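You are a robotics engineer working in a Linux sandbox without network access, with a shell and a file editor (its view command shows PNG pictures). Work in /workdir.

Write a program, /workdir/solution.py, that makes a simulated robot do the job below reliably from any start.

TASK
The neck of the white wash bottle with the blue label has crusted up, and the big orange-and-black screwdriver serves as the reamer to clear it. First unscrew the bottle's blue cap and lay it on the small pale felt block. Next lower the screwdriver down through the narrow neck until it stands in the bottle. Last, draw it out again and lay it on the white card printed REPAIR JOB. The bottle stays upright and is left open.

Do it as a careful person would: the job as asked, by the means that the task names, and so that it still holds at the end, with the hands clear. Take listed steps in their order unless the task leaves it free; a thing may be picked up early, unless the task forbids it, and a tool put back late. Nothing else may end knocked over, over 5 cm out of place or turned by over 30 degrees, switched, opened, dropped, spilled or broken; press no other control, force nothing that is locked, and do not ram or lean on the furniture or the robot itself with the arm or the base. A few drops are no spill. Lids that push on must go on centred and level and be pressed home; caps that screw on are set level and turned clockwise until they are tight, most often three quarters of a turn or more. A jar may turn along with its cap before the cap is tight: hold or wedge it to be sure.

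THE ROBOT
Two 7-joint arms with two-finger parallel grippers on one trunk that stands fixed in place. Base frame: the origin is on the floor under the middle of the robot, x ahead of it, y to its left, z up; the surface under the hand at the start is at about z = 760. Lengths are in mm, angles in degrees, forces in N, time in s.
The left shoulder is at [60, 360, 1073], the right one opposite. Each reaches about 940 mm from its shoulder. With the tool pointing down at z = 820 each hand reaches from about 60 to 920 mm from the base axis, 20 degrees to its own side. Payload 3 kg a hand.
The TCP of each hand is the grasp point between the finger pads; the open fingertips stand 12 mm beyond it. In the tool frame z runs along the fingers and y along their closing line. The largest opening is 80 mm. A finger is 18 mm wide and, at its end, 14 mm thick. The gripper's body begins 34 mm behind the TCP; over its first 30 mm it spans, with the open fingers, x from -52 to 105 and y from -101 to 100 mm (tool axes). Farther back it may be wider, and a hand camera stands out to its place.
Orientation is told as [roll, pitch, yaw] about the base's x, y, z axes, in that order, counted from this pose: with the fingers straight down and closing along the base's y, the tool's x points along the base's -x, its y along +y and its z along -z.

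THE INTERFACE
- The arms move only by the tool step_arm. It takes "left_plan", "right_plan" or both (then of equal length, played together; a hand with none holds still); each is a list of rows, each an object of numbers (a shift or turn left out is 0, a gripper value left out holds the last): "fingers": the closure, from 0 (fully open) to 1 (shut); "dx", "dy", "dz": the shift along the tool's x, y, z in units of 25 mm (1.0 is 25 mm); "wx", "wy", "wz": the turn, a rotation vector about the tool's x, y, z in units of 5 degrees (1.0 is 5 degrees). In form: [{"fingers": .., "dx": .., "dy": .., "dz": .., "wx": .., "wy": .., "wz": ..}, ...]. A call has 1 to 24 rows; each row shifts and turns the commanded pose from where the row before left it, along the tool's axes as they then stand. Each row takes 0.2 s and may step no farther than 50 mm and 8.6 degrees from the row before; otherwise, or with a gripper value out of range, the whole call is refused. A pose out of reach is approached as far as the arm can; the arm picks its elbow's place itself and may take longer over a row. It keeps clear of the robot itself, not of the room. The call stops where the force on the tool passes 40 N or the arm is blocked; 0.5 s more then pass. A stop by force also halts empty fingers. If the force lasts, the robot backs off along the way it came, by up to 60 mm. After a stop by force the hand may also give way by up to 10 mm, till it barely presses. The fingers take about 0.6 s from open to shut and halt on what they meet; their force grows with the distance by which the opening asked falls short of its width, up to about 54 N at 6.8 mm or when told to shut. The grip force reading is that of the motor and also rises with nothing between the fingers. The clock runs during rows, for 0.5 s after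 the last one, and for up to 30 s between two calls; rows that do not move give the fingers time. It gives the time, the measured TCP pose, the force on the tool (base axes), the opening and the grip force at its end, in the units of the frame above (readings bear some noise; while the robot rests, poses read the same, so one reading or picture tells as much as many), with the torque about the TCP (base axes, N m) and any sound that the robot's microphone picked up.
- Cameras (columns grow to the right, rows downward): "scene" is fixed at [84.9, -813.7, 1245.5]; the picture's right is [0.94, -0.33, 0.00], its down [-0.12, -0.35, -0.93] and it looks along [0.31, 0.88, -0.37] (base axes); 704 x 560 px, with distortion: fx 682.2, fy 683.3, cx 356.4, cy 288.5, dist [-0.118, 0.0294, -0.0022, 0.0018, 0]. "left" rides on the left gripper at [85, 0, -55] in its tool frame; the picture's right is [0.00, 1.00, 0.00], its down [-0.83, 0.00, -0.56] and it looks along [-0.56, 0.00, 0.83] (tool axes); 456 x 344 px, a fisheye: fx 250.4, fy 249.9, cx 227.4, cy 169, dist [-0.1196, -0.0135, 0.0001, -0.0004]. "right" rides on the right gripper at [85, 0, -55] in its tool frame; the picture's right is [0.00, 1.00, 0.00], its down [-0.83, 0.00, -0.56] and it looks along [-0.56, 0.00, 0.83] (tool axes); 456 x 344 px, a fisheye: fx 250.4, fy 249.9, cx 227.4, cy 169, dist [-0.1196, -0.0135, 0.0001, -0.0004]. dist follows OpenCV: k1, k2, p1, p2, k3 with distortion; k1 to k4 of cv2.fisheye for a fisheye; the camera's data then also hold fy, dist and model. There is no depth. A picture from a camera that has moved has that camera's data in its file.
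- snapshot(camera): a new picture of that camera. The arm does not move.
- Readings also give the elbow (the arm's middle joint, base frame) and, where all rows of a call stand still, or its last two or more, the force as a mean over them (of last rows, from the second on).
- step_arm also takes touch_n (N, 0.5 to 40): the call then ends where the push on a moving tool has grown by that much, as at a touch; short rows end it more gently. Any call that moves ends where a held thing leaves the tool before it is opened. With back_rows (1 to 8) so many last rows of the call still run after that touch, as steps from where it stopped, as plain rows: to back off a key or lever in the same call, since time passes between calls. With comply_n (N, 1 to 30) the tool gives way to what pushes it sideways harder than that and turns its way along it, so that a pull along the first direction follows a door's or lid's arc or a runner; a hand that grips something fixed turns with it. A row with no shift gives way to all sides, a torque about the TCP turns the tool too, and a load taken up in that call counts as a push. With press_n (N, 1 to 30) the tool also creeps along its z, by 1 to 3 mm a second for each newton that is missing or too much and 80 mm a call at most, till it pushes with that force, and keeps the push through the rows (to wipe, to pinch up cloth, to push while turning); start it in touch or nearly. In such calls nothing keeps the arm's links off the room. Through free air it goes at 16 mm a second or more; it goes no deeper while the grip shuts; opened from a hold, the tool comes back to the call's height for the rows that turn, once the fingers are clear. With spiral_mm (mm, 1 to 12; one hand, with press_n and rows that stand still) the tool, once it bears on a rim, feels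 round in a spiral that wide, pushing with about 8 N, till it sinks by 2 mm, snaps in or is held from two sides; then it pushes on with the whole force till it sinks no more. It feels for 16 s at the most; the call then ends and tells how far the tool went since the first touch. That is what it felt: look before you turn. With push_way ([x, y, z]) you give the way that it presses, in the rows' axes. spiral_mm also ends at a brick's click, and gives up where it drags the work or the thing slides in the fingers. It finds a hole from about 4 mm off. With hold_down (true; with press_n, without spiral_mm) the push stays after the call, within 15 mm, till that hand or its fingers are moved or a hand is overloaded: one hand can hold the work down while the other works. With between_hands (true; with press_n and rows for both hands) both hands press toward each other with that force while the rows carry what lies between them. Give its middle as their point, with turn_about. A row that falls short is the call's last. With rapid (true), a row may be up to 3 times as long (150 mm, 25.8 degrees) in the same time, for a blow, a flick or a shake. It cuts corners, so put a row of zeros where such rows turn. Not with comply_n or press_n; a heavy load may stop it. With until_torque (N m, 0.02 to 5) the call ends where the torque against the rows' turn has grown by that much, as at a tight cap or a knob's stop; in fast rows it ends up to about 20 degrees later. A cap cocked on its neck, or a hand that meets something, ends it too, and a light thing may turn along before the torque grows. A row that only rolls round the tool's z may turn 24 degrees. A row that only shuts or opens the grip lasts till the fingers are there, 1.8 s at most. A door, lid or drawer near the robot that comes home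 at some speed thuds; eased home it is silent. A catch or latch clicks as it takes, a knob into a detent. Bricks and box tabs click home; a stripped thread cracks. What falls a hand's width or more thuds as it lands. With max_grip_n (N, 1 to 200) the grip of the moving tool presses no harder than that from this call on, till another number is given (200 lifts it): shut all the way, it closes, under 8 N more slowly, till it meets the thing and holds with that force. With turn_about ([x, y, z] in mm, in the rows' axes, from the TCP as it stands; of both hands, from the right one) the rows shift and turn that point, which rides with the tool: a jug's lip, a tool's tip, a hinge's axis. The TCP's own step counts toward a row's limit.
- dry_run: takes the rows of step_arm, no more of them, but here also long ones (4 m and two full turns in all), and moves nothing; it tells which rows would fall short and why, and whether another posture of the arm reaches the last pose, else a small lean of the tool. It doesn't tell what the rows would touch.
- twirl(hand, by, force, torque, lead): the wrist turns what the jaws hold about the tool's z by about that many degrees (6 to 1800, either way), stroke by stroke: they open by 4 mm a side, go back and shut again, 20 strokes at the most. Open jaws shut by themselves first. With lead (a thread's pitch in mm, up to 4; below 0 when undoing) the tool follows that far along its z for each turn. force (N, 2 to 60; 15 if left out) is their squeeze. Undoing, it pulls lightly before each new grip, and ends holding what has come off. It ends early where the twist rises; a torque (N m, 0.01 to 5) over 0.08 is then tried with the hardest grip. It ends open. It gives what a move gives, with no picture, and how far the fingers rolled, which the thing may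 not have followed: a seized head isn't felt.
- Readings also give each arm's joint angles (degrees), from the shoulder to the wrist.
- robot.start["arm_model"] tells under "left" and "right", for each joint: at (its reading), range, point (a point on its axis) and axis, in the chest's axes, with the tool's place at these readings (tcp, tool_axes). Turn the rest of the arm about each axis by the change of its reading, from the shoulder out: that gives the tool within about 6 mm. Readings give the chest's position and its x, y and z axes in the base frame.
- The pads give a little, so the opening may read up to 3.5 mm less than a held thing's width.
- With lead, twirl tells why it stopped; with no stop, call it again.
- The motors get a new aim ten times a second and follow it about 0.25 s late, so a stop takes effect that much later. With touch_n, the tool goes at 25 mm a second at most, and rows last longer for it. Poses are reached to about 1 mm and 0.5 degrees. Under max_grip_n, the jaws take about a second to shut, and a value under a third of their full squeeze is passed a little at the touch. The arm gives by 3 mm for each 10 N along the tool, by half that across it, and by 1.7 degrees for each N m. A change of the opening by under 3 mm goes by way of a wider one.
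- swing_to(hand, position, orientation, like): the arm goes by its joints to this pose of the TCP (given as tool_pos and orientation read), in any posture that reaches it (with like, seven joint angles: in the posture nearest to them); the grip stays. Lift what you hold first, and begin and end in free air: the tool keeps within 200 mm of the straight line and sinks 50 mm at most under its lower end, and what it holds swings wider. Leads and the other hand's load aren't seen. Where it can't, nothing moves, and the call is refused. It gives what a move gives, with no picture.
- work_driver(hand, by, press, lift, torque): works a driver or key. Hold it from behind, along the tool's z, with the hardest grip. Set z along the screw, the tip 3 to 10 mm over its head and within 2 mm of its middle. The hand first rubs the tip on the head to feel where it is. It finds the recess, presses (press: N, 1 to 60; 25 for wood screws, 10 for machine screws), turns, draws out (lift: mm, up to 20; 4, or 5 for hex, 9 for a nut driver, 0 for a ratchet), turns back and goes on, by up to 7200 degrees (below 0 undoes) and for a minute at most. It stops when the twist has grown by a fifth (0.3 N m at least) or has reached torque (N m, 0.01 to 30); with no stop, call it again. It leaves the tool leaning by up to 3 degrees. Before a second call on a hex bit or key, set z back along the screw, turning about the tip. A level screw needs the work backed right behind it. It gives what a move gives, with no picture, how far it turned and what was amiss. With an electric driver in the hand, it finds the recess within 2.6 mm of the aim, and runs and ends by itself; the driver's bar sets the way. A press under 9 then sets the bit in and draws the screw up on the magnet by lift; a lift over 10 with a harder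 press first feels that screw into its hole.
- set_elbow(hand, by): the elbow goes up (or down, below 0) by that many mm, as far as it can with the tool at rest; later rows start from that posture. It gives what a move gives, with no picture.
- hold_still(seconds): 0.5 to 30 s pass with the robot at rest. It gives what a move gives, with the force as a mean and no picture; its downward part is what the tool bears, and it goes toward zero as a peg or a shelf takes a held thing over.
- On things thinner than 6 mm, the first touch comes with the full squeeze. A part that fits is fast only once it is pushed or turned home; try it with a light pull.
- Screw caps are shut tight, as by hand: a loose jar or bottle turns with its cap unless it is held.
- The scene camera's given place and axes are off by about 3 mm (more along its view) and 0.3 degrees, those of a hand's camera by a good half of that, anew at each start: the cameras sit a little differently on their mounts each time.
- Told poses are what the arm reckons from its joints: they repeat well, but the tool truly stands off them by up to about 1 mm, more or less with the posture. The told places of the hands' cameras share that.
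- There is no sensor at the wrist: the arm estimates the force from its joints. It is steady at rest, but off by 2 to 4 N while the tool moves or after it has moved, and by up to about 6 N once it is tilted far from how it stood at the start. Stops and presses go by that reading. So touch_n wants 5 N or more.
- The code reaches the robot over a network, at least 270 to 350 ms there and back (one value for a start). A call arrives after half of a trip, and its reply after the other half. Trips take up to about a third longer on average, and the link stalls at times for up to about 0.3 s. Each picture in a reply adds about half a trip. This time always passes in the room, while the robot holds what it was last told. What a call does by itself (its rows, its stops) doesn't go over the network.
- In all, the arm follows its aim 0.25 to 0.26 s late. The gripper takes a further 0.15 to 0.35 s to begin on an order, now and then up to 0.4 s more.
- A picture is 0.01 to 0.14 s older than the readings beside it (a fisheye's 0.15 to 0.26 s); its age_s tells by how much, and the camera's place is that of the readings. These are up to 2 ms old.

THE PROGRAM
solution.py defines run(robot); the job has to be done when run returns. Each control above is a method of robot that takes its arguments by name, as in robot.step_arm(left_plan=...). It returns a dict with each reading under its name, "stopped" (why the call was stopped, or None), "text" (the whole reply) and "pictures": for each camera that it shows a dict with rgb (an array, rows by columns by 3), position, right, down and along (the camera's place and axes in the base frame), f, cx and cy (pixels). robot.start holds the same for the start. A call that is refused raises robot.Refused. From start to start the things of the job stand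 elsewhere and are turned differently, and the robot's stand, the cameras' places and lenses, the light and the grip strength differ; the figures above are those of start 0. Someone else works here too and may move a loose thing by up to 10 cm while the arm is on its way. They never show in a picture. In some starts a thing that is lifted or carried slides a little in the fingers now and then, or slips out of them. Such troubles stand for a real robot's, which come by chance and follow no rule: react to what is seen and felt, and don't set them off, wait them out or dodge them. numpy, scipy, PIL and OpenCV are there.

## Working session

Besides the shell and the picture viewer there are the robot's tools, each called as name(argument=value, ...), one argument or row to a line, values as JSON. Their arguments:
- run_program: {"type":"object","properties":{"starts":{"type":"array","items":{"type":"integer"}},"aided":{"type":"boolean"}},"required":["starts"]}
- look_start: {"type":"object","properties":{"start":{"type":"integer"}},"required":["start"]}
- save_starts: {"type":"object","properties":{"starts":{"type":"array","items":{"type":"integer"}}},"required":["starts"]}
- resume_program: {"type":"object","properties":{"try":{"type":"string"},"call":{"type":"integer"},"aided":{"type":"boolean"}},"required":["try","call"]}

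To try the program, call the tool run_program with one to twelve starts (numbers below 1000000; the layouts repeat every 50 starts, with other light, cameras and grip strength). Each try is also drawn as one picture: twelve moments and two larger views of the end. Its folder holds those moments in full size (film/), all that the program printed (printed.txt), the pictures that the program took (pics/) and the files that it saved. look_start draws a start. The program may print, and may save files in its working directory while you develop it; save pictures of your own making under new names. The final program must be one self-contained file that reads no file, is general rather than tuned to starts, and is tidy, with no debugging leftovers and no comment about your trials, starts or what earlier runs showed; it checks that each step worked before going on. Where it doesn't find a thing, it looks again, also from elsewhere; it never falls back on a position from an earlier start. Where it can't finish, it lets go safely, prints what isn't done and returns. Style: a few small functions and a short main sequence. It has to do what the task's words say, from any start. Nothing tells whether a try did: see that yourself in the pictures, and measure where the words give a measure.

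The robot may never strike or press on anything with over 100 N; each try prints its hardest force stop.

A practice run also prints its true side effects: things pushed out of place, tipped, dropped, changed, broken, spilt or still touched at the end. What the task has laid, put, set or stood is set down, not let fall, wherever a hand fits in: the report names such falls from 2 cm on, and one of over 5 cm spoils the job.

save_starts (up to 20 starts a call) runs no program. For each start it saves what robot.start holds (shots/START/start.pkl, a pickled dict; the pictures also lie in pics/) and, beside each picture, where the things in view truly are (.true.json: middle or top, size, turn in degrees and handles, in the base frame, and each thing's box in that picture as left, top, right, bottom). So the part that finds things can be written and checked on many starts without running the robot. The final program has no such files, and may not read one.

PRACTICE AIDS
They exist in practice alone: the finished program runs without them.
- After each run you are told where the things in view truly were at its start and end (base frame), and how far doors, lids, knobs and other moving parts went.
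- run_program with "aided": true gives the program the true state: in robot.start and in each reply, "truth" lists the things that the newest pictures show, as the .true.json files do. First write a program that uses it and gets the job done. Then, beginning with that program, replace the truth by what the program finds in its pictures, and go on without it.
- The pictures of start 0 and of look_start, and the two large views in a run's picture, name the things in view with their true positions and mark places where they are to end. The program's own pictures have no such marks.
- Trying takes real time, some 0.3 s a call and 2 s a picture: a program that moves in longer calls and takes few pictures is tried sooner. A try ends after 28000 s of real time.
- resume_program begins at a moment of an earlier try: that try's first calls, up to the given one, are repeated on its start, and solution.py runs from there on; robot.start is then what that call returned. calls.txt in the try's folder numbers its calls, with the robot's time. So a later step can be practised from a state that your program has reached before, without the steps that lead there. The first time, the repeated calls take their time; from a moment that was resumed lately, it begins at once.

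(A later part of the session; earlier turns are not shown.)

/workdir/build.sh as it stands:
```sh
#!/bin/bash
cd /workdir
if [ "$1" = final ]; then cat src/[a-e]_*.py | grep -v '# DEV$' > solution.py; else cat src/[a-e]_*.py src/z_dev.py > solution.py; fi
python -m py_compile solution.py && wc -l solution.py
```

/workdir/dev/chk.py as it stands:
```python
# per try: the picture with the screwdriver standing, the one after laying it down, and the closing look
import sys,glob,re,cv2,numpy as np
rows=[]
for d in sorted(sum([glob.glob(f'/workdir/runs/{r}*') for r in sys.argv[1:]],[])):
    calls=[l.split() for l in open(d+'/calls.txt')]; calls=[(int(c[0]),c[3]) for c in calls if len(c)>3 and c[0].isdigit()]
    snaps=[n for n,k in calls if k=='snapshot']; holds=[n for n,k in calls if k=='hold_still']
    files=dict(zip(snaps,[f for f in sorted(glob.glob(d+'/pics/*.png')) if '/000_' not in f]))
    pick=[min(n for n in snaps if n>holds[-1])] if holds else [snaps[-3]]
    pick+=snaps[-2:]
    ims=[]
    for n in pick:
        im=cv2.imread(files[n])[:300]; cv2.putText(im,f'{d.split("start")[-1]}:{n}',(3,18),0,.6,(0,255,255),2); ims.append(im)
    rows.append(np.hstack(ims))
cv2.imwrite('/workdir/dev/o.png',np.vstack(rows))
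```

View /workdir/runs/035_start42/film.png

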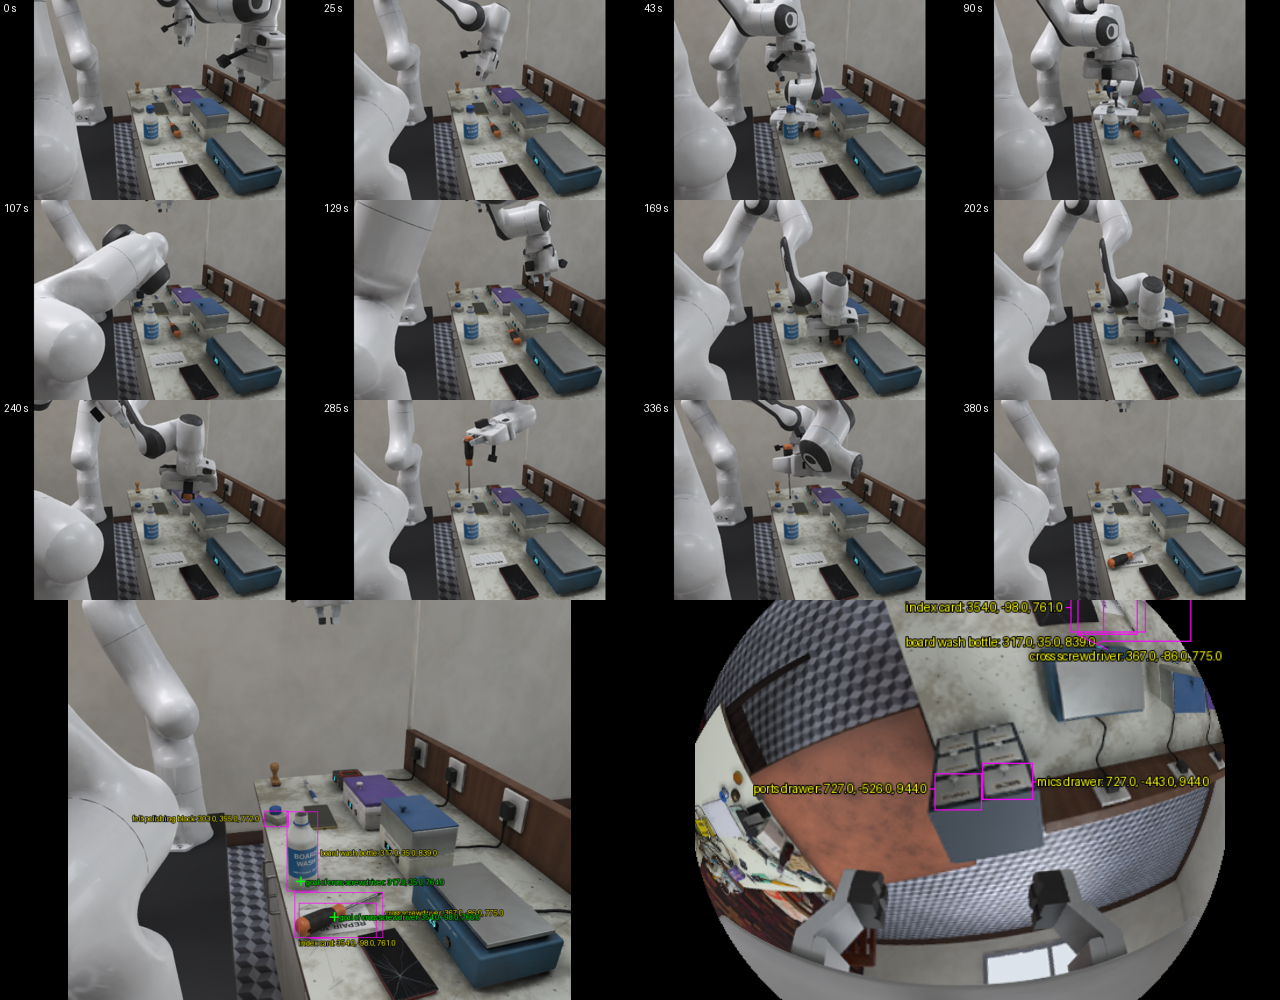

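```bash
cd /workdir && cut -c1-190 runs/035_start42/log.txt | grep -v -E "^ *[0-9.]+ (swing|   err|look)" | head -120
```

```text
  0.2 done open_bottle 144.80
  0.8 enter L cost 6.90 [508.3 62.0 1009.6 | -0 -162 -0] gap 102.23 links 73.04 [8 12 24 112 5 73 30]
  2.0 recognise driver 2.21 lying [501.1 58.8 773.0 | -75 -69 -71] 1
 10.5 enter L cost 15.46 [474.7 -22.1 784.5 | -136 -106 -18] gap 4.88 links 59.89 [25 35 20 117 -38 42 -31]
 10.5 slide L [508 62 1010] miss 0.68 0.36 [8 12 24 112 5 73 30] F [-0 -0 -1] 
 10.9 recognise driver 2.04 lying [498.8 60.1 773.0 | -75 -69 -71] 1
 10.9 slide L [473 -21 864] miss 1.48 0.23 [22 25 24 119 -31 48 -36] F [-1 1 0] 
 11.2 recognise driver 1.75 lying [499.0 60.9 773.0 | -76 -69 -72] 1
 11.2 slide L [472 -20 864] miss 0.91 0.46 [22 24 24 120 -31 48 -36] F [-0 1 0] 
 11.2 slide L [472 -20 784] miss 0.36 0.31 [25 34 20 117 -37 42 -32] F [0 0 0] 
 11.2 grip left 24.30
 11.2 PRINT While trying to stand the screwdriver in the bottle: the left hand did not get its grip.
 11.2 slide L [472 -20 864] miss 0.75 0.34 [22 25 24 119 -31 48 -37] F [1 0 0] 
 11.2 slide L [475 -22 974] miss 1.24 0.21 [19 14 28 117 -22 59 -45] F [1 -0 0] 
 11.8 enter L cost 7.44 [507.3 60.9 1009.6 | -0 -162 -0] gap 102.20 links 73.04 [15 11 16 112 7 73 29]
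 13.0 recognise driver 2.18 lying [499.6 63.3 773.0 | -82 -64 -78] 1
 21.2 enter L cost 11.00 [462.7 -11.1 781.0 | -134 -100 -23] gap 5.60 links 61.06 [24 36 23 117 -43 48 -29]
 21.5 recognise driver 2.18 lying [498.2 64.6 773.0 | -82 -64 -78] 1
 21.5 slide L [462 -10 861] miss 0.83 0.18 [21 25 26 119 -35 54 -35] F [-0 0 1] 
 21.9 recognise driver 1.82 lying [497.7 64.3 773.0 | -83 -64 -78] 1
 21.9 slide L [461 -10 861] miss 0.43 0.29 [21 25 26 119 -36 54 -35] F [1 -0 -1] 
 21.9 slide L [461 -10 781] miss 0.64 0.23 [24 35 22 117 -43 48 -29] F [0 0 1] 
 21.9 grip left 32.30
 21.9 slide L [461 -10 971] miss 51.50 0.43 [20 18 29 119 -30 58 -40] F [0 0 -0] stopped in row 7 (left hand): the held thing left the tool; the commanded pose is now the measured one
 21.9 PRINT While trying to stand the screwdriver in the bottle: the driver slipped out of the left hand.
 21.9 slide L [460 -10 955] miss 0.79 0.00 [19 15 30 118 -27 62 -43] F [0 -1 -1] 
 22.5 enter L cost 7.43 [506.0 64.3 1009.6 | -0 -162 -0] gap 103.63 links 73.05 [14 11 18 113 6 73 29]
 23.9 recognise driver 2.23 lying [489.0 65.3 773.0 | -87 -60 -82] 1
 26.5 enter L cost 9.09 [456.1 -8.3 779.1 | -139 -97 -20] gap 5.63 links 58.58 [11 38 34 119 -51 48 -28]
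 26.9 recognise driver 2.21 lying [487.0 67.6 773.0 | -87 -60 -83] 1
 27.0 slide L [454 -6 859] miss 0.75 0.31 [8 26 39 122 -41 52 -35] F [-0 1 1] 
 27.3 recognise driver 1.83 lying [487.2 66.8 773.0 | -88 -59 -83] 1
 27.4 slide L [453 -6 859] miss 0.34 0.22 [8 26 39 123 -41 52 -36] F [1 1 0] 
 27.4 slide L [453 -6 779] miss 0.95 0.14 [12 37 34 120 -51 47 -28] F [1 -0 1] 
 27.4 grip left 32.60
 27.5 slide L [453 -6 969] miss 0.45 0.16 [2 13 47 122 -27 60 -47] F [0 0 -2] 
 28.0 enter R cost 7.93 [228.3 35.0 1129.5 | 170 -0 59] gap 55.03 links 72.26 [27 -41 46 145 -9 51 -106]
 28.2 refused R it found no way there; nothing moved [39 -57 27 147 -11 66 -119] [27 -41 46 145 -9 51 -106] [2 13 47 122 -27 60 -47]
 28.2 refused R it found no way there; nothing moved [39 -57 27 147 -11 66 -119] [27 -41 46 145 -9 51 -106] [2 13 47 122 -27 60 -47]
 28.4 refused R it found no way there; nothing moved [39 -57 27 146 -11 66 -119] [27 -41 46 145 -9 51 -106] [2 13 47 122 -27 60 -47]
 28.4 search blocked [317 35 910]
 29.0 enter R cost 9.58 [302.1 273.0 994.5 | -149 -54 -51] gap 47.91 links 46.23 [39 21 32 114 -69 29 -97]
 30.5 recognise bottle 0.53 open [456.6 337.0 760.0 | 0 0 180] 1
 31.0 enter R cost 7.46 [281.3 140.0 994.5 | 170 -0 59] gap 75.56 links 73.12 [33 4 42 130 -55 50 -67]
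 31.6 recognise bottle 2.64 open [317.9 35.6 760.0 | 0 0 90] 2
 32.4 enter L cost 1.76 [319.7 36.1 997.7 | 139 18 -99] gap 56.06 links 72.96 [20 14 11 124 42 101 -149]
 32.4 slide R [281 140 994] miss 0.41 0.41 [34 4 41 130 -55 50 -68] F [1 3 -1] 
 34.8 enter R cost 6.68 [359.5 -119.5 1037.3 | -62 -81 -55] gap 86.02 links 73.01 [-6 -12 13 157 81 91 35]
 34.8 slide L [320 36 1120] miss 0.24 0.30 [19 4 10 118 45 114 -140] F [4 2 -2] 
 35.0 recognise bottle 2.53 open [315.7 34.1 760.0 | -0 -0 -90] 1
 35.0 gauge L [313.4 33.7 1035.4 | 178 13 -4] 0.47 hold [77.3 0.7 33.9 | 3 68 6] was [75.6 0.0 28.0 | 0 71 0]
 35.0    true {'centre': [319.0, 34.0, 1036.0], 'size': [204.0, 34.0, 31.0], 'yaw': -12.0, 'tilt': 88, 'foot_top_z': [933.0, 1139.0], 'handles': [[316.0, 35.0, 1093.0]]}
 35.1 slide L [318 35 1123] miss 0.59 0.47 [20 2 10 119 44 112 -139] F [6 2 -3] 
 35.2 recognise bottle 2.55 open [315.8 34.3 760.0 | -0 -0 -90] 1
 35.3 gauge L [316.6 35.1 1039.1 | -177 -30 -2] 0.50 hold [77.5 -0.4 33.0 | -2 69 -3] was [77.3 0.7 33.9 | -1 68 0]
 35.3    true {'centre': [321.0, 35.0, 1040.0], 'size': [204.0, 34.0, 31.0], 'yaw': 5.0, 'tilt': 85, 'foot_top_z': [937.0, 1143.0], 'handles': [[316.0, 35.0, 1096.0]]}
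 35.3 slide L [319 36 1123] miss 1.10 0.41 [19 2 10 118 45 114 -139] F [6 1 -2] 
 35.3 slide L [319 36 1007] miss 1.76 0.47 [20 12 10 124 42 101 -149] F [5 3 -0] 
 35.3 slide L [319 36 988] miss 11.89 0.32 [20 13 10 124 42 100 -149] F [5 3 1] stopped in row 7 (left hand): the force on the tool changed by as much as was asked; the commanded pose now li
 35.3 lower left True -1.15
 35.3 slide L [367 49 1001] miss 1.08 0.30 [18 18 9 116 38 104 -148] F [4 1 -1] 
 35.6 recognise driver 2.10 standing [316.3 33.0 917.0 | 127 -127 1] 1
 35.6 done stand_driver 307.00
 37.6 enter R cost 4.16 [315.9 33.8 967.0 | -48 -83 -46] gap 12.05 links 73.04 [15 11 17 144 89 84 26]
 37.6 slide L [320 36 1163] miss 0.84 0.38 [17 1 11 116 47 118 -136] F [5 2 -2] 
 38.4 recognise driver 2.48 standing [316.6 32.6 917.0 | 127 -127 2] 2
 38.5 slide R [346 -18 967] miss 0.35 0.23 [10 11 12 143 81 88 26] F [0 1 -2] 
 39.3 recognise driver 2.60 standing [316.8 32.5 917.0 | 165 -68 2] 2
 39.3 slide R [316 34 967] miss 1.13 0.11 [15 11 17 144 88 83 26] F [-0 2 -2] 
 39.3 grip right 30.40
 39.3 slide R [315 38 1102] miss 0.57 0.16 [15 -9 17 145 90 88 44] F [-0 1 -4] 
 39.8 enter L cost 13.89 [201.7 -98.0 1018.0 | 0 168 0] gap 25.77 links 57.85 [28 -13 47 139 -2 47 76]
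 42.8 search blocked [354 -98 760]
 43.4 enter L cost 6.81 [378.3 330.0 1011.6 | -0 -162 -0] gap 152.65 links 72.70 [-5 -26 9 151 5 72 0]
 44.9 recognise card 0.61 lying [293.2 638.3 760.0 | 0 0 90] 1
 45.4 enter L cost 7.26 [458.7 140.0 994.5 | -0 -142 -0] gap 57.54 links 73.05 [9 11 15 115 12 89 20]
 45.4 slide L [378 330 1012] miss 0.23 0.19 [-4 -25 9 151 5 72 1] F [1 0 0] 
 48.3 recognise card 2.25 lying [352.8 -99.0 760.0 | 0 0 179] 2
 48.6 enter R cost 4.26 [324.9 -114.4 777.6 | 45 -173 0] gap 16.50 links 72.79 [39 14 3 160 -4 7 17]
 49.0 recognise card 1.65 lying [354.7 -99.0 760.0 | 0 0 176] 1
 49.0 slide R [326 -113 858] miss 0.30 0.23 [36 -4 7 162 2 22 15] F [2 1 -2] 
 49.0 slide R [326 -113 784] miss 1.87 0.45 [38 12 3 160 -5 8 20] F [1 -0 1] 
 49.1 slide R [326 -113 765] miss 20.31 0.64 [39 12 3 160 -5 8 20] F [2 -0 -0] stopped in row 3 (right hand): the force on the tool changed by as much as was asked; the commanded pose now li
 49.1 lower right True 7.28
 49.1 slide R [326 -113 878] miss 0.88 0.26 [36 -8 8 162 3 26 15] F [0 1 -1] 
 49.4 recognise driver 1.27 lying [370.1 -88.3 773.0 | -116 -27 -110] 1
 49.7 recognise card 1.81 lying [355.6 -97.4 760.0 | -0 -0 -180] 1
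 49.7 done lay_driver 364.30
 50.3 enter L cost 7.21 [325.0 32.5 1146.6 | -0 -162 -0] gap 213.67 links 72.79 [3 -22 37 123 23 90 32]
 50.3 slide R [325 -114 968] miss 0.98 0.22 [36 -23 7 159 4 45 11] F [1 2 -1] 
 50.6 recognise bottle 1.80 open [318.3 32.7 760.0 | 0 0 180] 1
 50.8 recognise cap 1.78 on block [304.6 355.8 785.0 | 0 0 0] 1
 51.9 recognise driver 2.11 lying [368.8 -92.5 773.0 | -116 -26 -110] 1
 53.3 recognise card 1.56 lying [355.4 -99.5 760.0 | 0 0 177] 1
 53.3 done look_over 372.50
 53.3 slide L [325 33 1147] miss 0.91 0.34 [3 -22 36 124 23 90 33] F [0 2 -0] 
 53.3 done stand_down 379.80
 53.3 PRINT Done.
```

```bash
cd /workdir && ./build.sh final && awk 'length>100' solution.py | wc -l; grep -n -E "DEV|log\(|keep\(|aid\(|truth|pickle|open\(['\"]" solution.py; python -m pyflakes solution.py 2>&1 | head; md5sum solution.py; cp solution.py final_v2.py; rm -rf src_v2; cp -r src src_v2
```

```text
1292 solution.py
0
171:        logs = np.log(cv2.GaussianBlur(picture["rgb"].astype(np.float32), (0, 0), 0.8) + 6)
python3.13: No module named pyflakes
e3e8f4c6e9727a1a89a6069d0b7eacb6  solution.py
```

run_program(
  starts=[45,46,47,48,49,161,162,163,164,192],
)

```text
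start 45: the program ran to its end; ended at 328 s after 142 calls; force stops 0; side effects: none; picture: runs/036_start45/film.png
truly, at the start (base frame, mm): board wash bottle middle [345.0, -23.0, 839.0], turned -52.0 degrees; felt polishing block middle [350.0, 88.0, 772.0], turned 74.0 degrees; cross screwdriver middle [420.0, 100.0, 775.0], turned 90.0 degrees; wash bottle top [345.0, -23.0, 764.0], turned -52.0 degrees; index card middle [354.0, -147.0, 761.0], turned 175.0 degrees; curing box lid middle [580.0, 290.0, 836.0], turned to -0.0 degrees (shut 0.0, open 105.0); white UV curing box plug middle [823.0, 290.0, 860.0], turned -90.0 degrees; ultrasonic bath lid middle [579.0, 20.0, 883.0], turned to -0.0 degrees (shut 0.0, open 105.0); white UV curing box middle [580.0, 290.0, 794.0], turned 90.0 degrees; white UV curing box cord middle [743.0, 299.0, 774.0]; steel ultrasonic bath plug middle [823.0, 20.0, 860.0], turned -90.0 degrees; blue screen heater middle [580.0, -250.0, 800.0], turned 90.0 degrees; mics drawer middle [727.0, -493.0, 944.0], slid to 0.0 (shut 0.0, open 95.0); blue screen heater plug middle [823.0, -250.0, 860.0], turned -90.0 degrees; steel ultrasonic bath middle [580.0, 20.0, 820.0], turned 90.0 degrees; steel ultrasonic bath cord middle [739.0, 29.0, 774.0]
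truly, at the end (base frame, mm): board wash bottle middle [345.0, -24.0, 839.0], turned -52.0 degrees; felt polishing block middle [350.0, 88.0, 772.0], turned 74.0 degrees; cross screwdriver middle [373.0, -146.0, 777.0], turned 5.0 degrees; wash bottle top [345.0, -24.0, 764.0], turned -52.0 degrees; index card middle [354.0, -147.0, 761.0], turned 175.0 degrees; mics drawer middle [727.0, -493.0, 944.0], slid to 0.0 (shut 0.0, open 95.0); ports drawer middle [727.0, -576.0, 944.0], slid to 0.0 (shut 0.0, open 95.0)
truly, parts that move: curing box lid turns from 0 (shut) to 105 (open) degrees: -0 at the start, -0 to -0 on the way, -0 at the end; ultrasonic bath lid turns from 0 (shut) to 105 (open) degrees: -0 at the start, -0 to -0 on the way, -0 at the end; mics drawer slides from 0 (shut) to 95 (open) mm: 0 at the start, 0 to 0 on the way, 0 at the end; ports drawer slides from 0 (shut) to 95 (open) mm: 0 at the start, 0 to 0 on the way, 0 at the end; curing box key slides from 0 (shut) to 2 (open) mm: -0 at the start, -0 to -0 on the way, -0 at the end; battery charger key slides from 0 (shut) to 2 (open) mm: -0 at the start, -0 to -0 on the way, -0 at the end; ultrasonic bath key slides from 0 (shut) to 2 (open) mm: -0 at the start, -0 to -0 on the way, -0 at the end; screen heater key slides from 0 (shut) to 2 (open) mm: -0 at the start, -0 to -0 on the way, -0 at the end
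While trying to unscrew the cap and lay it on the felt block: the arms cannot get past each other.
While trying to stand the screwdriver in the bottle: the left hand did not get its grip.
Done.

start 46: the program ran to its end; ended at 314 s after 145 calls; force stops 0; side effects: none; picture: runs/036_start46/film.png
truly, at the start (base frame, mm): board wash bottle middle [317.0, -89.0, 839.0], turned -132.0 degrees; felt polishing block middle [340.0, 288.0, 772.0], turned 112.0 degrees; cross screwdriver middle [420.0, 150.0, 775.0], turned 90.0 degrees; wash bottle top [317.0, -89.0, 764.0], turned -132.0 degrees; index card middle [311.0, 26.0, 761.0], turned 85.0 degrees; mics drawer middle [727.0, -443.0, 944.0], slid to 0.0 (shut 0.0, open 95.0); ultrasonic bath lid middle [579.0, 70.0, 883.0], turned to -0.0 degrees (shut 0.0, open 105.0); curing box lid middle [580.0, 340.0, 836.0], turned to -0.0 degrees (shut 0.0, open 105.0); ports drawer middle [727.0, -526.0, 944.0], slid to 0.0 (shut 0.0, open 95.0); cameras drawer middle [727.0, -443.0, 866.0], slid to 0.0 (shut 0.0, open 95.0); curing box key middle [516.0, 310.0, 785.0], slid to -0.0 (shut 0.0, open 2.0); white UV curing box middle [580.0, 340.0, 794.0], turned 90.0 degrees; grey spares cabinet middle [732.0, -485.0, 880.0], turned 90.0 degrees; steel ultrasonic bath middle [580.0, 70.0, 820.0], turned 90.0 degrees; blue screen heater plug middle [823.0, -200.0, 860.0], turned -90.0 degrees; speakers drawer middle [727.0, -526.0, 866.0], slid to 0.0 (shut 0.0, open 95.0)
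truly, at the end (base frame, mm): board wash bottle middle [316.0, -85.0, 839.0], turned -126.0 degrees; felt polishing block middle [340.0, 289.0, 772.0], turned 112.0 degrees; cross screwdriver middle [305.0, 7.0, 775.0], turned -122.0 degrees; wash bottle top [316.0, -85.0, 764.0], turned -126.0 degrees; index card middle [311.0, 26.0, 761.0], turned 85.0 degrees; mics drawer middle [727.0, -443.0, 944.0], slid to 0.0 (shut 0.0, open 95.0); ports drawer middle [727.0, -526.0, 944.0], slid to 0.0 (shut 0.0, open 95.0)
truly, parts that move: mics drawer slides from 0 (shut) to 95 (open) mm: 0 at the start, 0 to 0 on the way, 0 at the end; ultrasonic bath lid turns from 0 (shut) to 105 (open) degrees: -0 at the start, -0 to -0 on the way, -0 at the end; curing box lid turns from 0 (shut) to 105 (open) degrees: -0 at the start, -0 to -0 on the way, -0 at the end; ports drawer slides from 0 (shut) to 95 (open) mm: 0 at the start, 0 to 0 on the way, 0 at the end; cameras drawer slides from 0 (shut) to 95 (open) mm: 0 at the start, 0 to 0 on the way, 0 at the end; curing box key slides from 0 (shut) to 2 (open) mm: -0 at the start, -0 to -0 on the way, -0 at the end; speakers drawer slides from 0 (shut) to 95 (open) mm: 0 at the start, 0 to 0 on the way, 0 at the end; ultrasonic bath key slides from 0 (shut) to 2 (open) mm: -0 at the start, -0 to -0 on the way, -0 at the end
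While trying to stand the screwdriver in the bottle: the left hand did not get its grip.
While trying to stand the screwdriver in the bottle: the driver slipped out of the left hand.
Done.

start 47: the program ran to its end; ended at 256 s after 117 calls; force stops 0; side effects: none; picture: runs/036_start47/film.png
truly, at the start (base frame, mm): board wash bottle middle [324.0, 216.0, 839.0], turned 166.0 degrees; felt polishing block middle [305.0, 39.0, 772.0], turned -94.0 degrees; cross screwdriver middle [433.0, 96.0, 775.0], turned -114.0 degrees; wash bottle top [324.0, 216.0, 764.0], turned 166.0 degrees; index card middle [335.0, -120.0, 761.0], turned 90.0 degrees; ultrasonic bath lid middle [579.0, 70.0, 883.0], turned to -0.0 degrees (shut 0.0, open 105.0); blue bottle cap middle [324.0, 216.0, 913.0], turned 166.0 degrees; curing box lid middle [580.0, 340.0, 836.0], turned to -0.0 degrees (shut 0.0, open 105.0); clear glass guard middle [425.0, 350.0, 769.0], turned 87.0 degrees; steel ultrasonic bath middle [580.0, 70.0, 820.0], turned 90.0 degrees; curing box key middle [516.0, 310.0, 785.0], slid to -0.0 (shut 0.0, open 2.0); gold phone middle [425.0, 350.0, 764.0], turned 87.0 degrees; ultrasonic bath key middle [526.0, 40.0, 787.0], slid to -0.0 (shut 0.0, open 2.0); white UV curing box middle [580.0, 340.0, 794.0], turned 90.0 degrees; blue screen heater middle [580.0, -200.0, 800.0], turned 90.0 degrees; steel ultrasonic bath plug middle [823.0, 70.0, 860.0], turned -90.0 degrees
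truly, at the end (base frame, mm): board wash bottle middle [324.0, 216.0, 839.0], turned 166.0 degrees; felt polishing block middle [305.0, 39.0, 772.0], turned -94.0 degrees; cross screwdriver middle [329.0, -135.0, 777.0], turned -94.0 degrees; wash bottle top [324.0, 216.0, 764.0], turned 166.0 degrees; index card middle [335.0, -120.0, 761.0], turned 90.0 degrees; mics drawer middle [727.0, -444.0, 944.0], slid to 0.0 (shut 0.0, open 95.0); ports drawer middle [727.0, -527.0, 944.0], slid to 0.0 (shut 0.0, open 95.0)
truly, parts that move: ultrasonic bath lid turns from 0 (shut) to 105 (open) degrees: -0 at the start, -0 to -0 on the way, -0 at the end; curing box lid turns from 0 (shut) to 105 (open) degrees: -0 at the start, -0 to -0 on the way, -0 at the end; curing box key slides from 0 (shut) to 2 (open) mm: -0 at the start, -0 to -0 on the way, -0 at the end; ultrasonic bath key slides from 0 (shut) to 2 (open) mm: -0 at the start, -0 to -0 on the way, -0 at the end; battery charger key slides from 0 (shut) to 2 (open) mm: -0 at the start, -0 to -0 on the way, -0 at the end; mics drawer slides from 0 (shut) to 95 (open) mm: 0 at the start, 0 to 0 on the way, 0 at the end; ports drawer slides from 0 (shut) to 95 (open) mm: 0 at the start, 0 to 0 on the way, 0 at the end; right cupboard door turns from 0 (shut) to 100 (open) degrees: 0 at the start, 0 to 0 on the way, 0 at the end
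Done.

start 48: the program ran to its end; ended at 280 s after 124 calls; force stops 0; side effects: none; picture: runs/036_start48/film.png
truly, at the start (base frame, mm): board wash bottle middle [297.0, -19.0, 839.0], turned 15.0 degrees; felt polishing block middle [289.0, 158.0, 772.0], turned 100.0 degrees; cross screwdriver middle [353.0, 273.0, 775.0], turned 91.0 degrees; wash bottle top [297.0, -19.0, 764.0], turned 15.0 degrees; index card middle [406.0, -44.0, 761.0], turned 2.0 degrees; ultrasonic bath lid middle [579.0, 120.0, 883.0], turned to -0.0 degrees (shut 0.0, open 105.0); blue screen heater middle [580.0, -150.0, 800.0], turned 90.0 degrees; curing box lid middle [580.0, 390.0, 836.0], turned to -0.0 degrees (shut 0.0, open 105.0); screen heater key middle [503.0, -180.0, 788.0], slid to -0.0 (shut 0.0, open 2.0); cracked screen middle [415.0, -180.0, 768.0], turned 94.0 degrees; blue bottle cap middle [297.0, -19.0, 913.0], turned 15.0 degrees; white UV curing box middle [580.0, 390.0, 794.0], turned 90.0 degrees; white UV curing box plug middle [823.0, 390.0, 860.0], turned -90.0 degrees; red broken phone middle [415.0, -180.0, 763.0], turned 94.0 degrees; mics drawer middle [727.0, -394.0, 944.0], slid to 0.0 (shut 0.0, open 95.0); curing box key middle [516.0, 360.0, 785.0], slid to -0.0 (shut 0.0, open 2.0)
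truly, at the end (base frame, mm): board wash bottle middle [294.0, -20.0, 839.0], turned 14.0 degrees; felt polishing block middle [289.0, 158.0, 772.0], turned 100.0 degrees; cross screwdriver middle [390.0, -42.0, 777.0], turned -162.0 degrees; wash bottle top [294.0, -20.0, 764.0], turned 14.0 degrees; index card middle [407.0, -44.0, 761.0], turned 2.0 degrees; ports drawer middle [727.0, -477.0, 944.0], slid to 0.0 (shut 0.0, open 95.0); mics drawer middle [727.0, -394.0, 944.0], slid to 0.0 (shut 0.0, open 95.0)
truly, parts that move: ultrasonic bath lid turns from 0 (shut) to 105 (open) degrees: -0 at the start, -0 to -0 on the way, -0 at the end; curing box lid turns from 0 (shut) to 105 (open) degrees: -0 at the start, -0 to -0 on the way, -0 at the end; screen heater key slides from 0 (shut) to 2 (open) mm: -0 at the start, -0 to -0 on the way, -0 at the end; mics drawer slides from 0 (shut) to 95 (open) mm: 0 at the start, 0 to 0 on the way, 0 at the end; curing box key slides from 0 (shut) to 2 (open) mm: -0 at the start, -0 to -0 on the way, -0 at the end; ultrasonic bath key slides from 0 (shut) to 2 (open) mm: -0 at the start, -0 to -0 on the way, -0 at the end; ports drawer slides from 0 (shut) to 95 (open) mm: 0 at the start, 0 to 0 on the way, 0 at the end; battery charger key slides from 0 (shut) to 2 (open) mm: -0 at the start, -0 to -0 on the way, -0 at the end
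While trying to stand the screwdriver in the bottle: the driver slipped out of the right hand.
Done.

start 49: the program ran to its end; ended at 269 s after 121 calls; force stops 0; side effects: none; picture: runs/036_start49/film.png
truly, at the start (base frame, mm): board wash bottle middle [348.0, 49.0, 839.0], turned 47.0 degrees; felt polishing block middle [345.0, 254.0, 772.0], turned 94.0 degrees; cross screwdriver middle [393.0, 153.0, 775.0], turned 175.0 degrees; wash bottle top [348.0, 49.0, 764.0], turned 47.0 degrees; index card middle [336.0, -75.0, 761.0], turned 152.0 degrees; curing box lid middle [580.0, 340.0, 836.0], turned to -0.0 degrees (shut 0.0, open 105.0); white UV curing box middle [580.0, 340.0, 794.0], turned 90.0 degrees; ultrasonic bath lid middle [579.0, 70.0, 883.0], turned to -0.0 degrees (shut 0.0, open 105.0); curing box key middle [516.0, 310.0, 785.0], slid to -0.0 (shut 0.0, open 2.0); white UV curing box plug middle [823.0, 340.0, 860.0], turned -90.0 degrees; clear glass guard middle [425.0, 350.0, 769.0], turned 87.0 degrees; white UV curing box cord middle [744.0, 349.0, 774.0]; gold phone middle [425.0, 350.0, 764.0], turned 87.0 degrees; steel ultrasonic bath middle [580.0, 70.0, 820.0], turned 90.0 degrees; blue bottle cap middle [348.0, 49.0, 913.0], turned 47.0 degrees; blue screen heater middle [580.0, -200.0, 800.0], turned 90.0 degrees
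truly, at the end (base frame, mm): board wash bottle middle [348.0, 49.0, 839.0], turned 47.0 degrees; felt polishing block middle [345.0, 254.0, 772.0], turned 94.0 degrees; cross screwdriver middle [315.0, -66.0, 775.0], turned 157.0 degrees; wash bottle top [348.0, 49.0, 764.0], turned 47.0 degrees; index card middle [336.0, -75.0, 761.0], turned 152.0 degrees; mics drawer middle [727.0, -444.0, 944.0], slid to 0.0 (shut 0.0, open 95.0); ports drawer middle [727.0, -527.0, 944.0], slid to 0.0 (shut 0.0, open 95.0)
truly, parts that move: curing box lid turns from 0 (shut) to 105 (open) degrees: -0 at the start, -0 to -0 on the way, -0 at the end; ultrasonic bath lid turns from 0 (shut) to 105 (open) degrees: -0 at the start, -0 to -0 on the way, -0 at the end; curing box key slides from 0 (shut) to 2 (open) mm: -0 at the start, -0 to -0 on the way, -0 at the end; ultrasonic bath key slides from 0 (shut) to 2 (open) mm: -0 at the start, -0 to -0 on the way, -0 at the end; mics drawer slides from 0 (shut) to 95 (open) mm: 0 at the start, 0 to 0 on the way, 0 at the end; ports drawer slides from 0 (shut) to 95 (open) mm: 0 at the start, 0 to 0 on the way, 0 at the end; battery charger key slides from 0 (shut) to 2 (open) mm: -0 at the start, -0 to -0 on the way, -0 at the end; screen heater key slides from 0 (shut) to 2 (open) mm: -0 at the start, -0 to -0 on the way, -0 at the end
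While trying to unscrew the cap and lay it on the felt block: the bottle is not to be seen where it was.
Done.

start 161: the program ran to its end; ended at 260 s after 118 calls; force stops 0; side effects: none; picture: runs/036_start161/film.png
truly, at the start (base frame, mm): board wash bottle middle [389.0, -4.0, 839.0], turned -90.0 degrees; felt polishing block middle [305.0, 335.0, 772.0], turned -116.0 degrees; cross screwdriver middle [420.0, 150.0, 775.0], turned 90.0 degrees; wash bottle top [389.0, -4.0, 764.0], turned -90.0 degrees; index card middle [335.0, -120.0, 761.0], turned 90.0 degrees; curing box lid middle [580.0, 340.0, 836.0], turned to -0.0 degrees (shut 0.0, open 105.0); mics drawer middle [727.0, -443.0, 944.0], slid to 0.0 (shut 0.0, open 95.0); blue screen heater middle [580.0, -200.0, 800.0], turned 90.0 degrees; screen heater key middle [504.0, -230.0, 788.0], slid to -0.0 (shut 0.0, open 2.0); blue screen heater plug middle [823.0, -200.0, 860.0], turned -90.0 degrees; cameras drawer middle [727.0, -443.0, 866.0], slid to 0.0 (shut 0.0, open 95.0); white UV curing box middle [580.0, 340.0, 794.0], turned 90.0 degrees; curing box key middle [516.0, 310.0, 785.0], slid to -0.0 (shut 0.0, open 2.0); ultrasonic bath lid middle [579.0, 70.0, 883.0], turned to -0.0 degrees (shut 0.0, open 105.0); blue screen heater cord middle [749.0, -191.0, 775.0]; ports drawer middle [727.0, -526.0, 944.0], slid to 0.0 (shut 0.0, open 95.0)
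truly, at the end (base frame, mm): board wash bottle middle [389.0, -2.0, 839.0], turned -90.0 degrees; felt polishing block middle [305.0, 335.0, 772.0], turned -116.0 degrees; cross screwdriver middle [326.0, -137.0, 775.0], turned -72.0 degrees; wash bottle top [389.0, -2.0, 764.0], turned -90.0 degrees; index card middle [335.0, -120.0, 761.0], turned 90.0 degrees; mics drawer middle [727.0, -443.0, 944.0], slid to 0.0 (shut 0.0, open 95.0); ports drawer middle [727.0, -526.0, 944.0], slid to 0.0 (shut 0.0, open 95.0)
truly, parts that move: curing box lid turns from 0 (shut) to 105 (open) degrees: -0 at the start, -0 to -0 on the way, -0 at the end; mics drawer slides from 0 (shut) to 95 (open) mm: 0 at the start, 0 to 0 on the way, 0 at the end; screen heater key slides from 0 (shut) to 2 (open) mm: -0 at the start, -0 to -0 on the way, -0 at the end; cameras drawer slides from 0 (shut) to 95 (open) mm: 0 at the start, 0 to 0 on the way, 0 at the end; curing box key slides from 0 (shut) to 2 (open) mm: -0 at the start, -0 to -0 on the way, -0 at the end; ultrasonic bath lid turns from 0 (shut) to 105 (open) degrees: -0 at the start, -0 to -0 on the way, -0 at the end; ports drawer slides from 0 (shut) to 95 (open) mm: 0 at the start, 0 to 0 on the way, 0 at the end; battery charger key slides from 0 (shut) to 2 (open) mm: -0 at the start, -0 to -0 on the way, -0 at the end
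While trying to stand the screwdriver in the bottle: the driver slipped out of the left hand.
Done.

start 162: the program ran to its end; ended at 231 s after 100 calls; force stops 0; side effects: none; picture: runs/036_start162/film.png
truly, at the start (base frame, mm): board wash bottle middle [432.0, -26.0, 839.0], turned 0.0 degrees; felt polishing block middle [384.0, 260.0, 772.0], turned -114.0 degrees; cross screwdriver middle [470.0, 150.0, 775.0], turned 90.0 degrees; wash bottle top [432.0, -26.0, 764.0], turned 0.0 degrees; index card middle [370.0, -178.0, 761.0], turned 92.0 degrees; ultrasonic bath lid middle [629.0, 70.0, 883.0], turned to -0.0 degrees (shut 0.0, open 105.0); curing box lid middle [630.0, 340.0, 836.0], turned to -0.0 degrees (shut 0.0, open 105.0); curing box key middle [566.0, 310.0, 785.0], slid to -0.0 (shut 0.0, open 2.0); white UV curing box middle [630.0, 340.0, 794.0], turned 90.0 degrees; mics drawer middle [777.0, -443.0, 944.0], slid to 0.0 (shut 0.0, open 95.0); steel ultrasonic bath middle [630.0, 70.0, 820.0], turned 90.0 degrees; blue bottle cap middle [432.0, -26.0, 913.0], turned 0.0 degrees; clear glass guard middle [475.0, 350.0, 769.0], turned 87.0 degrees; blue screen heater middle [630.0, -200.0, 800.0], turned 90.0 degrees; gold phone middle [475.0, 350.0, 764.0], turned 87.0 degrees; ultrasonic bath key middle [576.0, 40.0, 787.0], slid to -0.0 (shut 0.0, open 2.0)
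truly, at the end (base frame, mm): board wash bottle middle [432.0, -26.0, 839.0], turned 0.0 degrees; felt polishing block middle [384.0, 260.0, 772.0], turned -114.0 degrees; cross screwdriver middle [376.0, -195.0, 773.0], turned -87.0 degrees; wash bottle top [432.0, -26.0, 764.0], turned 0.0 degrees; index card middle [370.0, -178.0, 761.0], turned 92.0 degrees; mics drawer middle [777.0, -443.0, 944.0], slid to 0.0 (shut 0.0, open 95.0)
truly, parts that move: ultrasonic bath lid turns from 0 (shut) to 105 (open) degrees: -0 at the start, -0 to -0 on the way, -0 at the end; curing box lid turns from 0 (shut) to 105 (open) degrees: -0 at the start, -0 to -0 on the way, -0 at the end; curing box key slides from 0 (shut) to 2 (open) mm: -0 at the start, -0 to -0 on the way, -0 at the end; mics drawer slides from 0 (shut) to 95 (open) mm: 0 at the start, 0 to 0 on the way, 0 at the end; ultrasonic bath key slides from 0 (shut) to 2 (open) mm: -0 at the start, -0 to -0 on the way, -0 at the end; battery charger key slides from 0 (shut) to 2 (open) mm: -0 at the start, -0 to -0 on the way, -0 at the end; screen heater key slides from 0 (shut) to 2 (open) mm: -0 at the start, -0 to -0 on the way, -0 at the end; cameras drawer slides from 0 (shut) to 95 (open) mm: 0 at the start, 0 to 0 on the way, 0 at the end
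Done.

start 163: the program ran to its end; ended at 293 s after 145 calls; force stops 0; side effects: none; picture: runs/036_start163/film.png
truly, at the start (base frame, mm): board wash bottle middle [436.0, -87.0, 839.0], turned -104.0 degrees; felt polishing block middle [326.0, 261.0, 772.0], turned -27.0 degrees; cross screwdriver middle [357.0, 160.0, 775.0], turned -163.0 degrees; wash bottle top [436.0, -87.0, 764.0], turned -104.0 degrees; index card middle [335.0, -170.0, 761.0], turned 90.0 degrees; mics drawer middle [727.0, -493.0, 944.0], slid to 0.0 (shut 0.0, open 95.0); blue screen heater middle [580.0, -250.0, 800.0], turned 90.0 degrees; ultrasonic bath lid middle [579.0, 20.0, 883.0], turned to -0.0 degrees (shut 0.0, open 105.0); screen heater key middle [504.0, -280.0, 788.0], slid to -0.0 (shut 0.0, open 2.0); blue screen heater plug middle [823.0, -250.0, 860.0], turned -90.0 degrees; blue bottle cap middle [436.0, -87.0, 913.0], turned -104.0 degrees; cameras drawer middle [727.0, -493.0, 866.0], slid to 0.0 (shut 0.0, open 95.0); blue screen heater cord middle [749.0, -241.0, 775.0]; ports drawer middle [727.0, -576.0, 944.0], slid to 0.0 (shut 0.0, open 95.0); grey spares cabinet middle [732.0, -535.0, 880.0], turned 90.0 degrees; curing box lid middle [580.0, 290.0, 836.0], turned to -0.0 degrees (shut 0.0, open 105.0)
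truly, at the end (base frame, mm): board wash bottle middle [437.0, -87.0, 839.0], turned -104.0 degrees; felt polishing block middle [326.0, 261.0, 772.0], turned -27.0 degrees; cross screwdriver middle [321.0, -186.0, 775.0], turned -102.0 degrees; wash bottle top [437.0, -87.0, 764.0], turned -104.0 degrees; index card middle [335.0, -170.0, 761.0], turned 90.0 degrees; mics drawer middle [727.0, -493.0, 944.0], slid to 0.0 (shut 0.0, open 95.0); ports drawer middle [727.0, -576.0, 944.0], slid to 0.0 (shut 0.0, open 95.0)
truly, parts that move: mics drawer slides from 0 (shut) to 95 (open) mm: 0 at the start, 0 to 0 on the way, 0 at the end; ultrasonic bath lid turns from 0 (shut) to 105 (open) degrees: -0 at the start, -0 to -0 on the way, -0 at the end; screen heater key slides from 0 (shut) to 2 (open) mm: -0 at the start, -0 to -0 on the way, -0 at the end; cameras drawer slides from 0 (shut) to 95 (open) mm: 0 at the start, 0 to 0 on the way, 0 at the end; ports drawer slides from 0 (shut) to 95 (open) mm: 0 at the start, 0 to 0 on the way, 0 at the end; curing box lid turns from 0 (shut) to 105 (open) degrees: -0 at the start, -0 to -0 on the way, -0 at the end; curing box key slides from 0 (shut) to 2 (open) mm: -0 at the start, -0 to -0 on the way, -0 at the end; ultrasonic bath key slides from 0 (shut) to 2 (open) mm: -0 at the start, -0 to -0 on the way, -0 at the end
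While trying to stand the screwdriver in the bottle: the driver did not come to rest where it should.
While trying to stand the screwdriver in the bottle: the driver did not come to rest where it should.
Done.

start 164: the program ran to its end; ended at 237 s after 103 calls; force stops 0; side effects: none; picture: runs/036_start164/film.png
truly, at the start (base frame, mm): board wash bottle middle [365.0, 2.0, 839.0], turned 51.0 degrees; felt polishing block middle [367.0, 164.0, 772.0], turned -51.0 degrees; cross screwdriver middle [470.0, 150.0, 775.0], turned 90.0 degrees; wash bottle top [365.0, 2.0, 764.0], turned 51.0 degrees; index card middle [385.0, -120.0, 761.0], turned 90.0 degrees; curing box lid middle [630.0, 340.0, 836.0], turned to -0.0 degrees (shut 0.0, open 105.0); blue screen heater middle [630.0, -200.0, 800.0], turned 90.0 degrees; screen heater key middle [554.0, -230.0, 788.0], slid to -0.0 (shut 0.0, open 2.0); mics drawer middle [777.0, -443.0, 944.0], slid to 0.0 (shut 0.0, open 95.0); ultrasonic bath lid middle [629.0, 70.0, 883.0], turned to -0.0 degrees (shut 0.0, open 105.0); curing box key middle [566.0, 310.0, 785.0], slid to -0.0 (shut 0.0, open 2.0); white UV curing box middle [630.0, 340.0, 794.0], turned 90.0 degrees; blue screen heater plug middle [873.0, -200.0, 860.0], turned -90.0 degrees; cracked screen middle [465.0, -230.0, 768.0], turned 94.0 degrees; red broken phone middle [465.0, -230.0, 763.0], turned 94.0 degrees; cameras drawer middle [777.0, -443.0, 866.0], slid to 0.0 (shut 0.0, open 95.0)
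truly, at the end (base frame, mm): board wash bottle middle [367.0, 3.0, 839.0], turned 53.0 degrees; felt polishing block middle [367.0, 164.0, 772.0], turned -51.0 degrees; cross screwdriver middle [394.0, -102.0, 775.0], turned 64.0 degrees; wash bottle top [367.0, 3.0, 764.0], turned 53.0 degrees; index card middle [385.0, -120.0, 761.0], turned 90.0 degrees; mics drawer middle [777.0, -443.0, 944.0], slid to 0.0 (shut 0.0, open 95.0)
truly, parts that move: curing box lid turns from 0 (shut) to 105 (open) degrees: -0 at the start, -0 to -0 on the way, -0 at the end; screen heater key slides from 0 (shut) to 2 (open) mm: -0 at the start, -0 to -0 on the way, -0 at the end; mics drawer slides from 0 (shut) to 95 (open) mm: 0 at the start, 0 to 0 on the way, 0 at the end; ultrasonic bath lid turns from 0 (shut) to 105 (open) degrees: -0 at the start, -0 to -0 on the way, -0 at the end; curing box key slides from 0 (shut) to 2 (open) mm: -0 at the start, -0 to -0 on the way, -0 at the end; cameras drawer slides from 0 (shut) to 95 (open) mm: 0 at the start, 0 to 0 on the way, 0 at the end; battery charger key slides from 0 (shut) to 2 (open) mm: -0 at the start, -0 to -0 on the way, -0 at the end; ultrasonic bath key slides from 0 (shut) to 2 (open) mm: -0 at the start, -0 to -0 on the way, -0 at the end
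Done.

start 192: the program ran to its end; ended at 261 s after 118 calls; force stops 0; side effects: none; picture: runs/036_start192/film.png
truly, at the start (base frame, mm): board wash bottle middle [316.0, 35.0, 839.0], turned 10.0 degrees; felt polishing block middle [303.0, 355.0, 772.0], turned -58.0 degrees; cross screwdriver middle [434.0, 137.0, 775.0], turned 89.0 degrees; wash bottle top [316.0, 35.0, 764.0], turned 10.0 degrees; index card middle [354.0, -98.0, 761.0], turned 178.0 degrees; blue screen heater plug middle [823.0, -200.0, 860.0], turned -90.0 degrees; blue screen heater middle [580.0, -200.0, 800.0], turned 90.0 degrees; ultrasonic bath lid middle [579.0, 70.0, 883.0], turned to -0.0 degrees (shut 0.0, open 105.0); curing box lid middle [580.0, 340.0, 836.0], turned to -0.0 degrees (shut 0.0, open 105.0); blue screen heater cord middle [749.0, -192.0, 775.0]; mics drawer middle [727.0, -444.0, 944.0], slid to 0.0 (shut 0.0, open 95.0); blue bottle cap middle [316.0, 35.0, 913.0], turned 10.0 degrees; screen heater key middle [503.0, -230.0, 788.0], slid to -0.0 (shut 0.0, open 2.0); white UV curing box middle [580.0, 340.0, 794.0], turned 90.0 degrees; steel ultrasonic bath plug middle [823.0, 70.0, 860.0], turned -90.0 degrees; clear glass guard middle [425.0, 350.0, 769.0], turned 87.0 degrees
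truly, at the end (base frame, mm): board wash bottle middle [316.0, 35.0, 839.0], turned 10.0 degrees; felt polishing block middle [303.0, 355.0, 772.0], turned -58.0 degrees; cross screwdriver middle [372.0, -98.0, 777.0], turned 11.0 degrees; wash bottle top [316.0, 35.0, 764.0], turned 10.0 degrees; index card middle [354.0, -98.0, 761.0], turned 178.0 degrees; mics drawer middle [727.0, -444.0, 944.0], slid to 0.0 (shut 0.0, open 95.0); ports drawer middle [727.0, -527.0, 944.0], slid to 0.0 (shut 0.0, open 95.0)
truly, parts that move: ultrasonic bath lid turns from 0 (shut) to 105 (open) degrees: -0 at the start, -0 to -0 on the way, -0 at the end; curing box lid turns from 0 (shut) to 105 (open) degrees: -0 at the start, -0 to -0 on the way, -0 at the end; mics drawer slides from 0 (shut) to 95 (open) mm: 0 at the start, 0 to 0 on the way, 0 at the end; screen heater key slides from 0 (shut) to 2 (open) mm: -0 at the start, -0 to -0 on the way, -0 at the end; ultrasonic bath key slides from 0 (shut) to 2 (open) mm: -0 at the start, -0 to -0 on the way, -0 at the end; ports drawer slides from 0 (shut) to 95 (open) mm: 0 at the start, 0 to 0 on the way, 0 at the end; curing box key slides from 0 (shut) to 2 (open) mm: -0 at the start, -0 to -0 on the way, -0 at the end; battery charger key slides from 0 (shut) to 2 (open) mm: -0 at the start, -0 to -0 on the way, -0 at the end
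Done.
```

```bash
cd /workdir && python dev/chk.py 036_start4 && cp dev/o.png dev/o_a.png && python dev/chk.py 036_start1 && cp dev/o.png dev/o_b.png && cat runs/036_start163/printed.txt | head; ls runs/036_start163 runs/036_start163/film
```

```text
While trying to stand the screwdriver in the bottle: the driver did not come to rest where it should.
While trying to stand the screwdriver in the bottle: the driver did not come to rest where it should.
Done.
runs/036_start163:
calls.txt
film
film.png
pics
printed.txt
solution.py

runs/036_start163/film:
00_0s.png
01_21s.png
02_42s.png
03_53s.png
04_83s.png
05_104s.png
06_129s.png
07_158s.png
08_187s.png
09_209s.png
10_248s.png
11_293s.png
```

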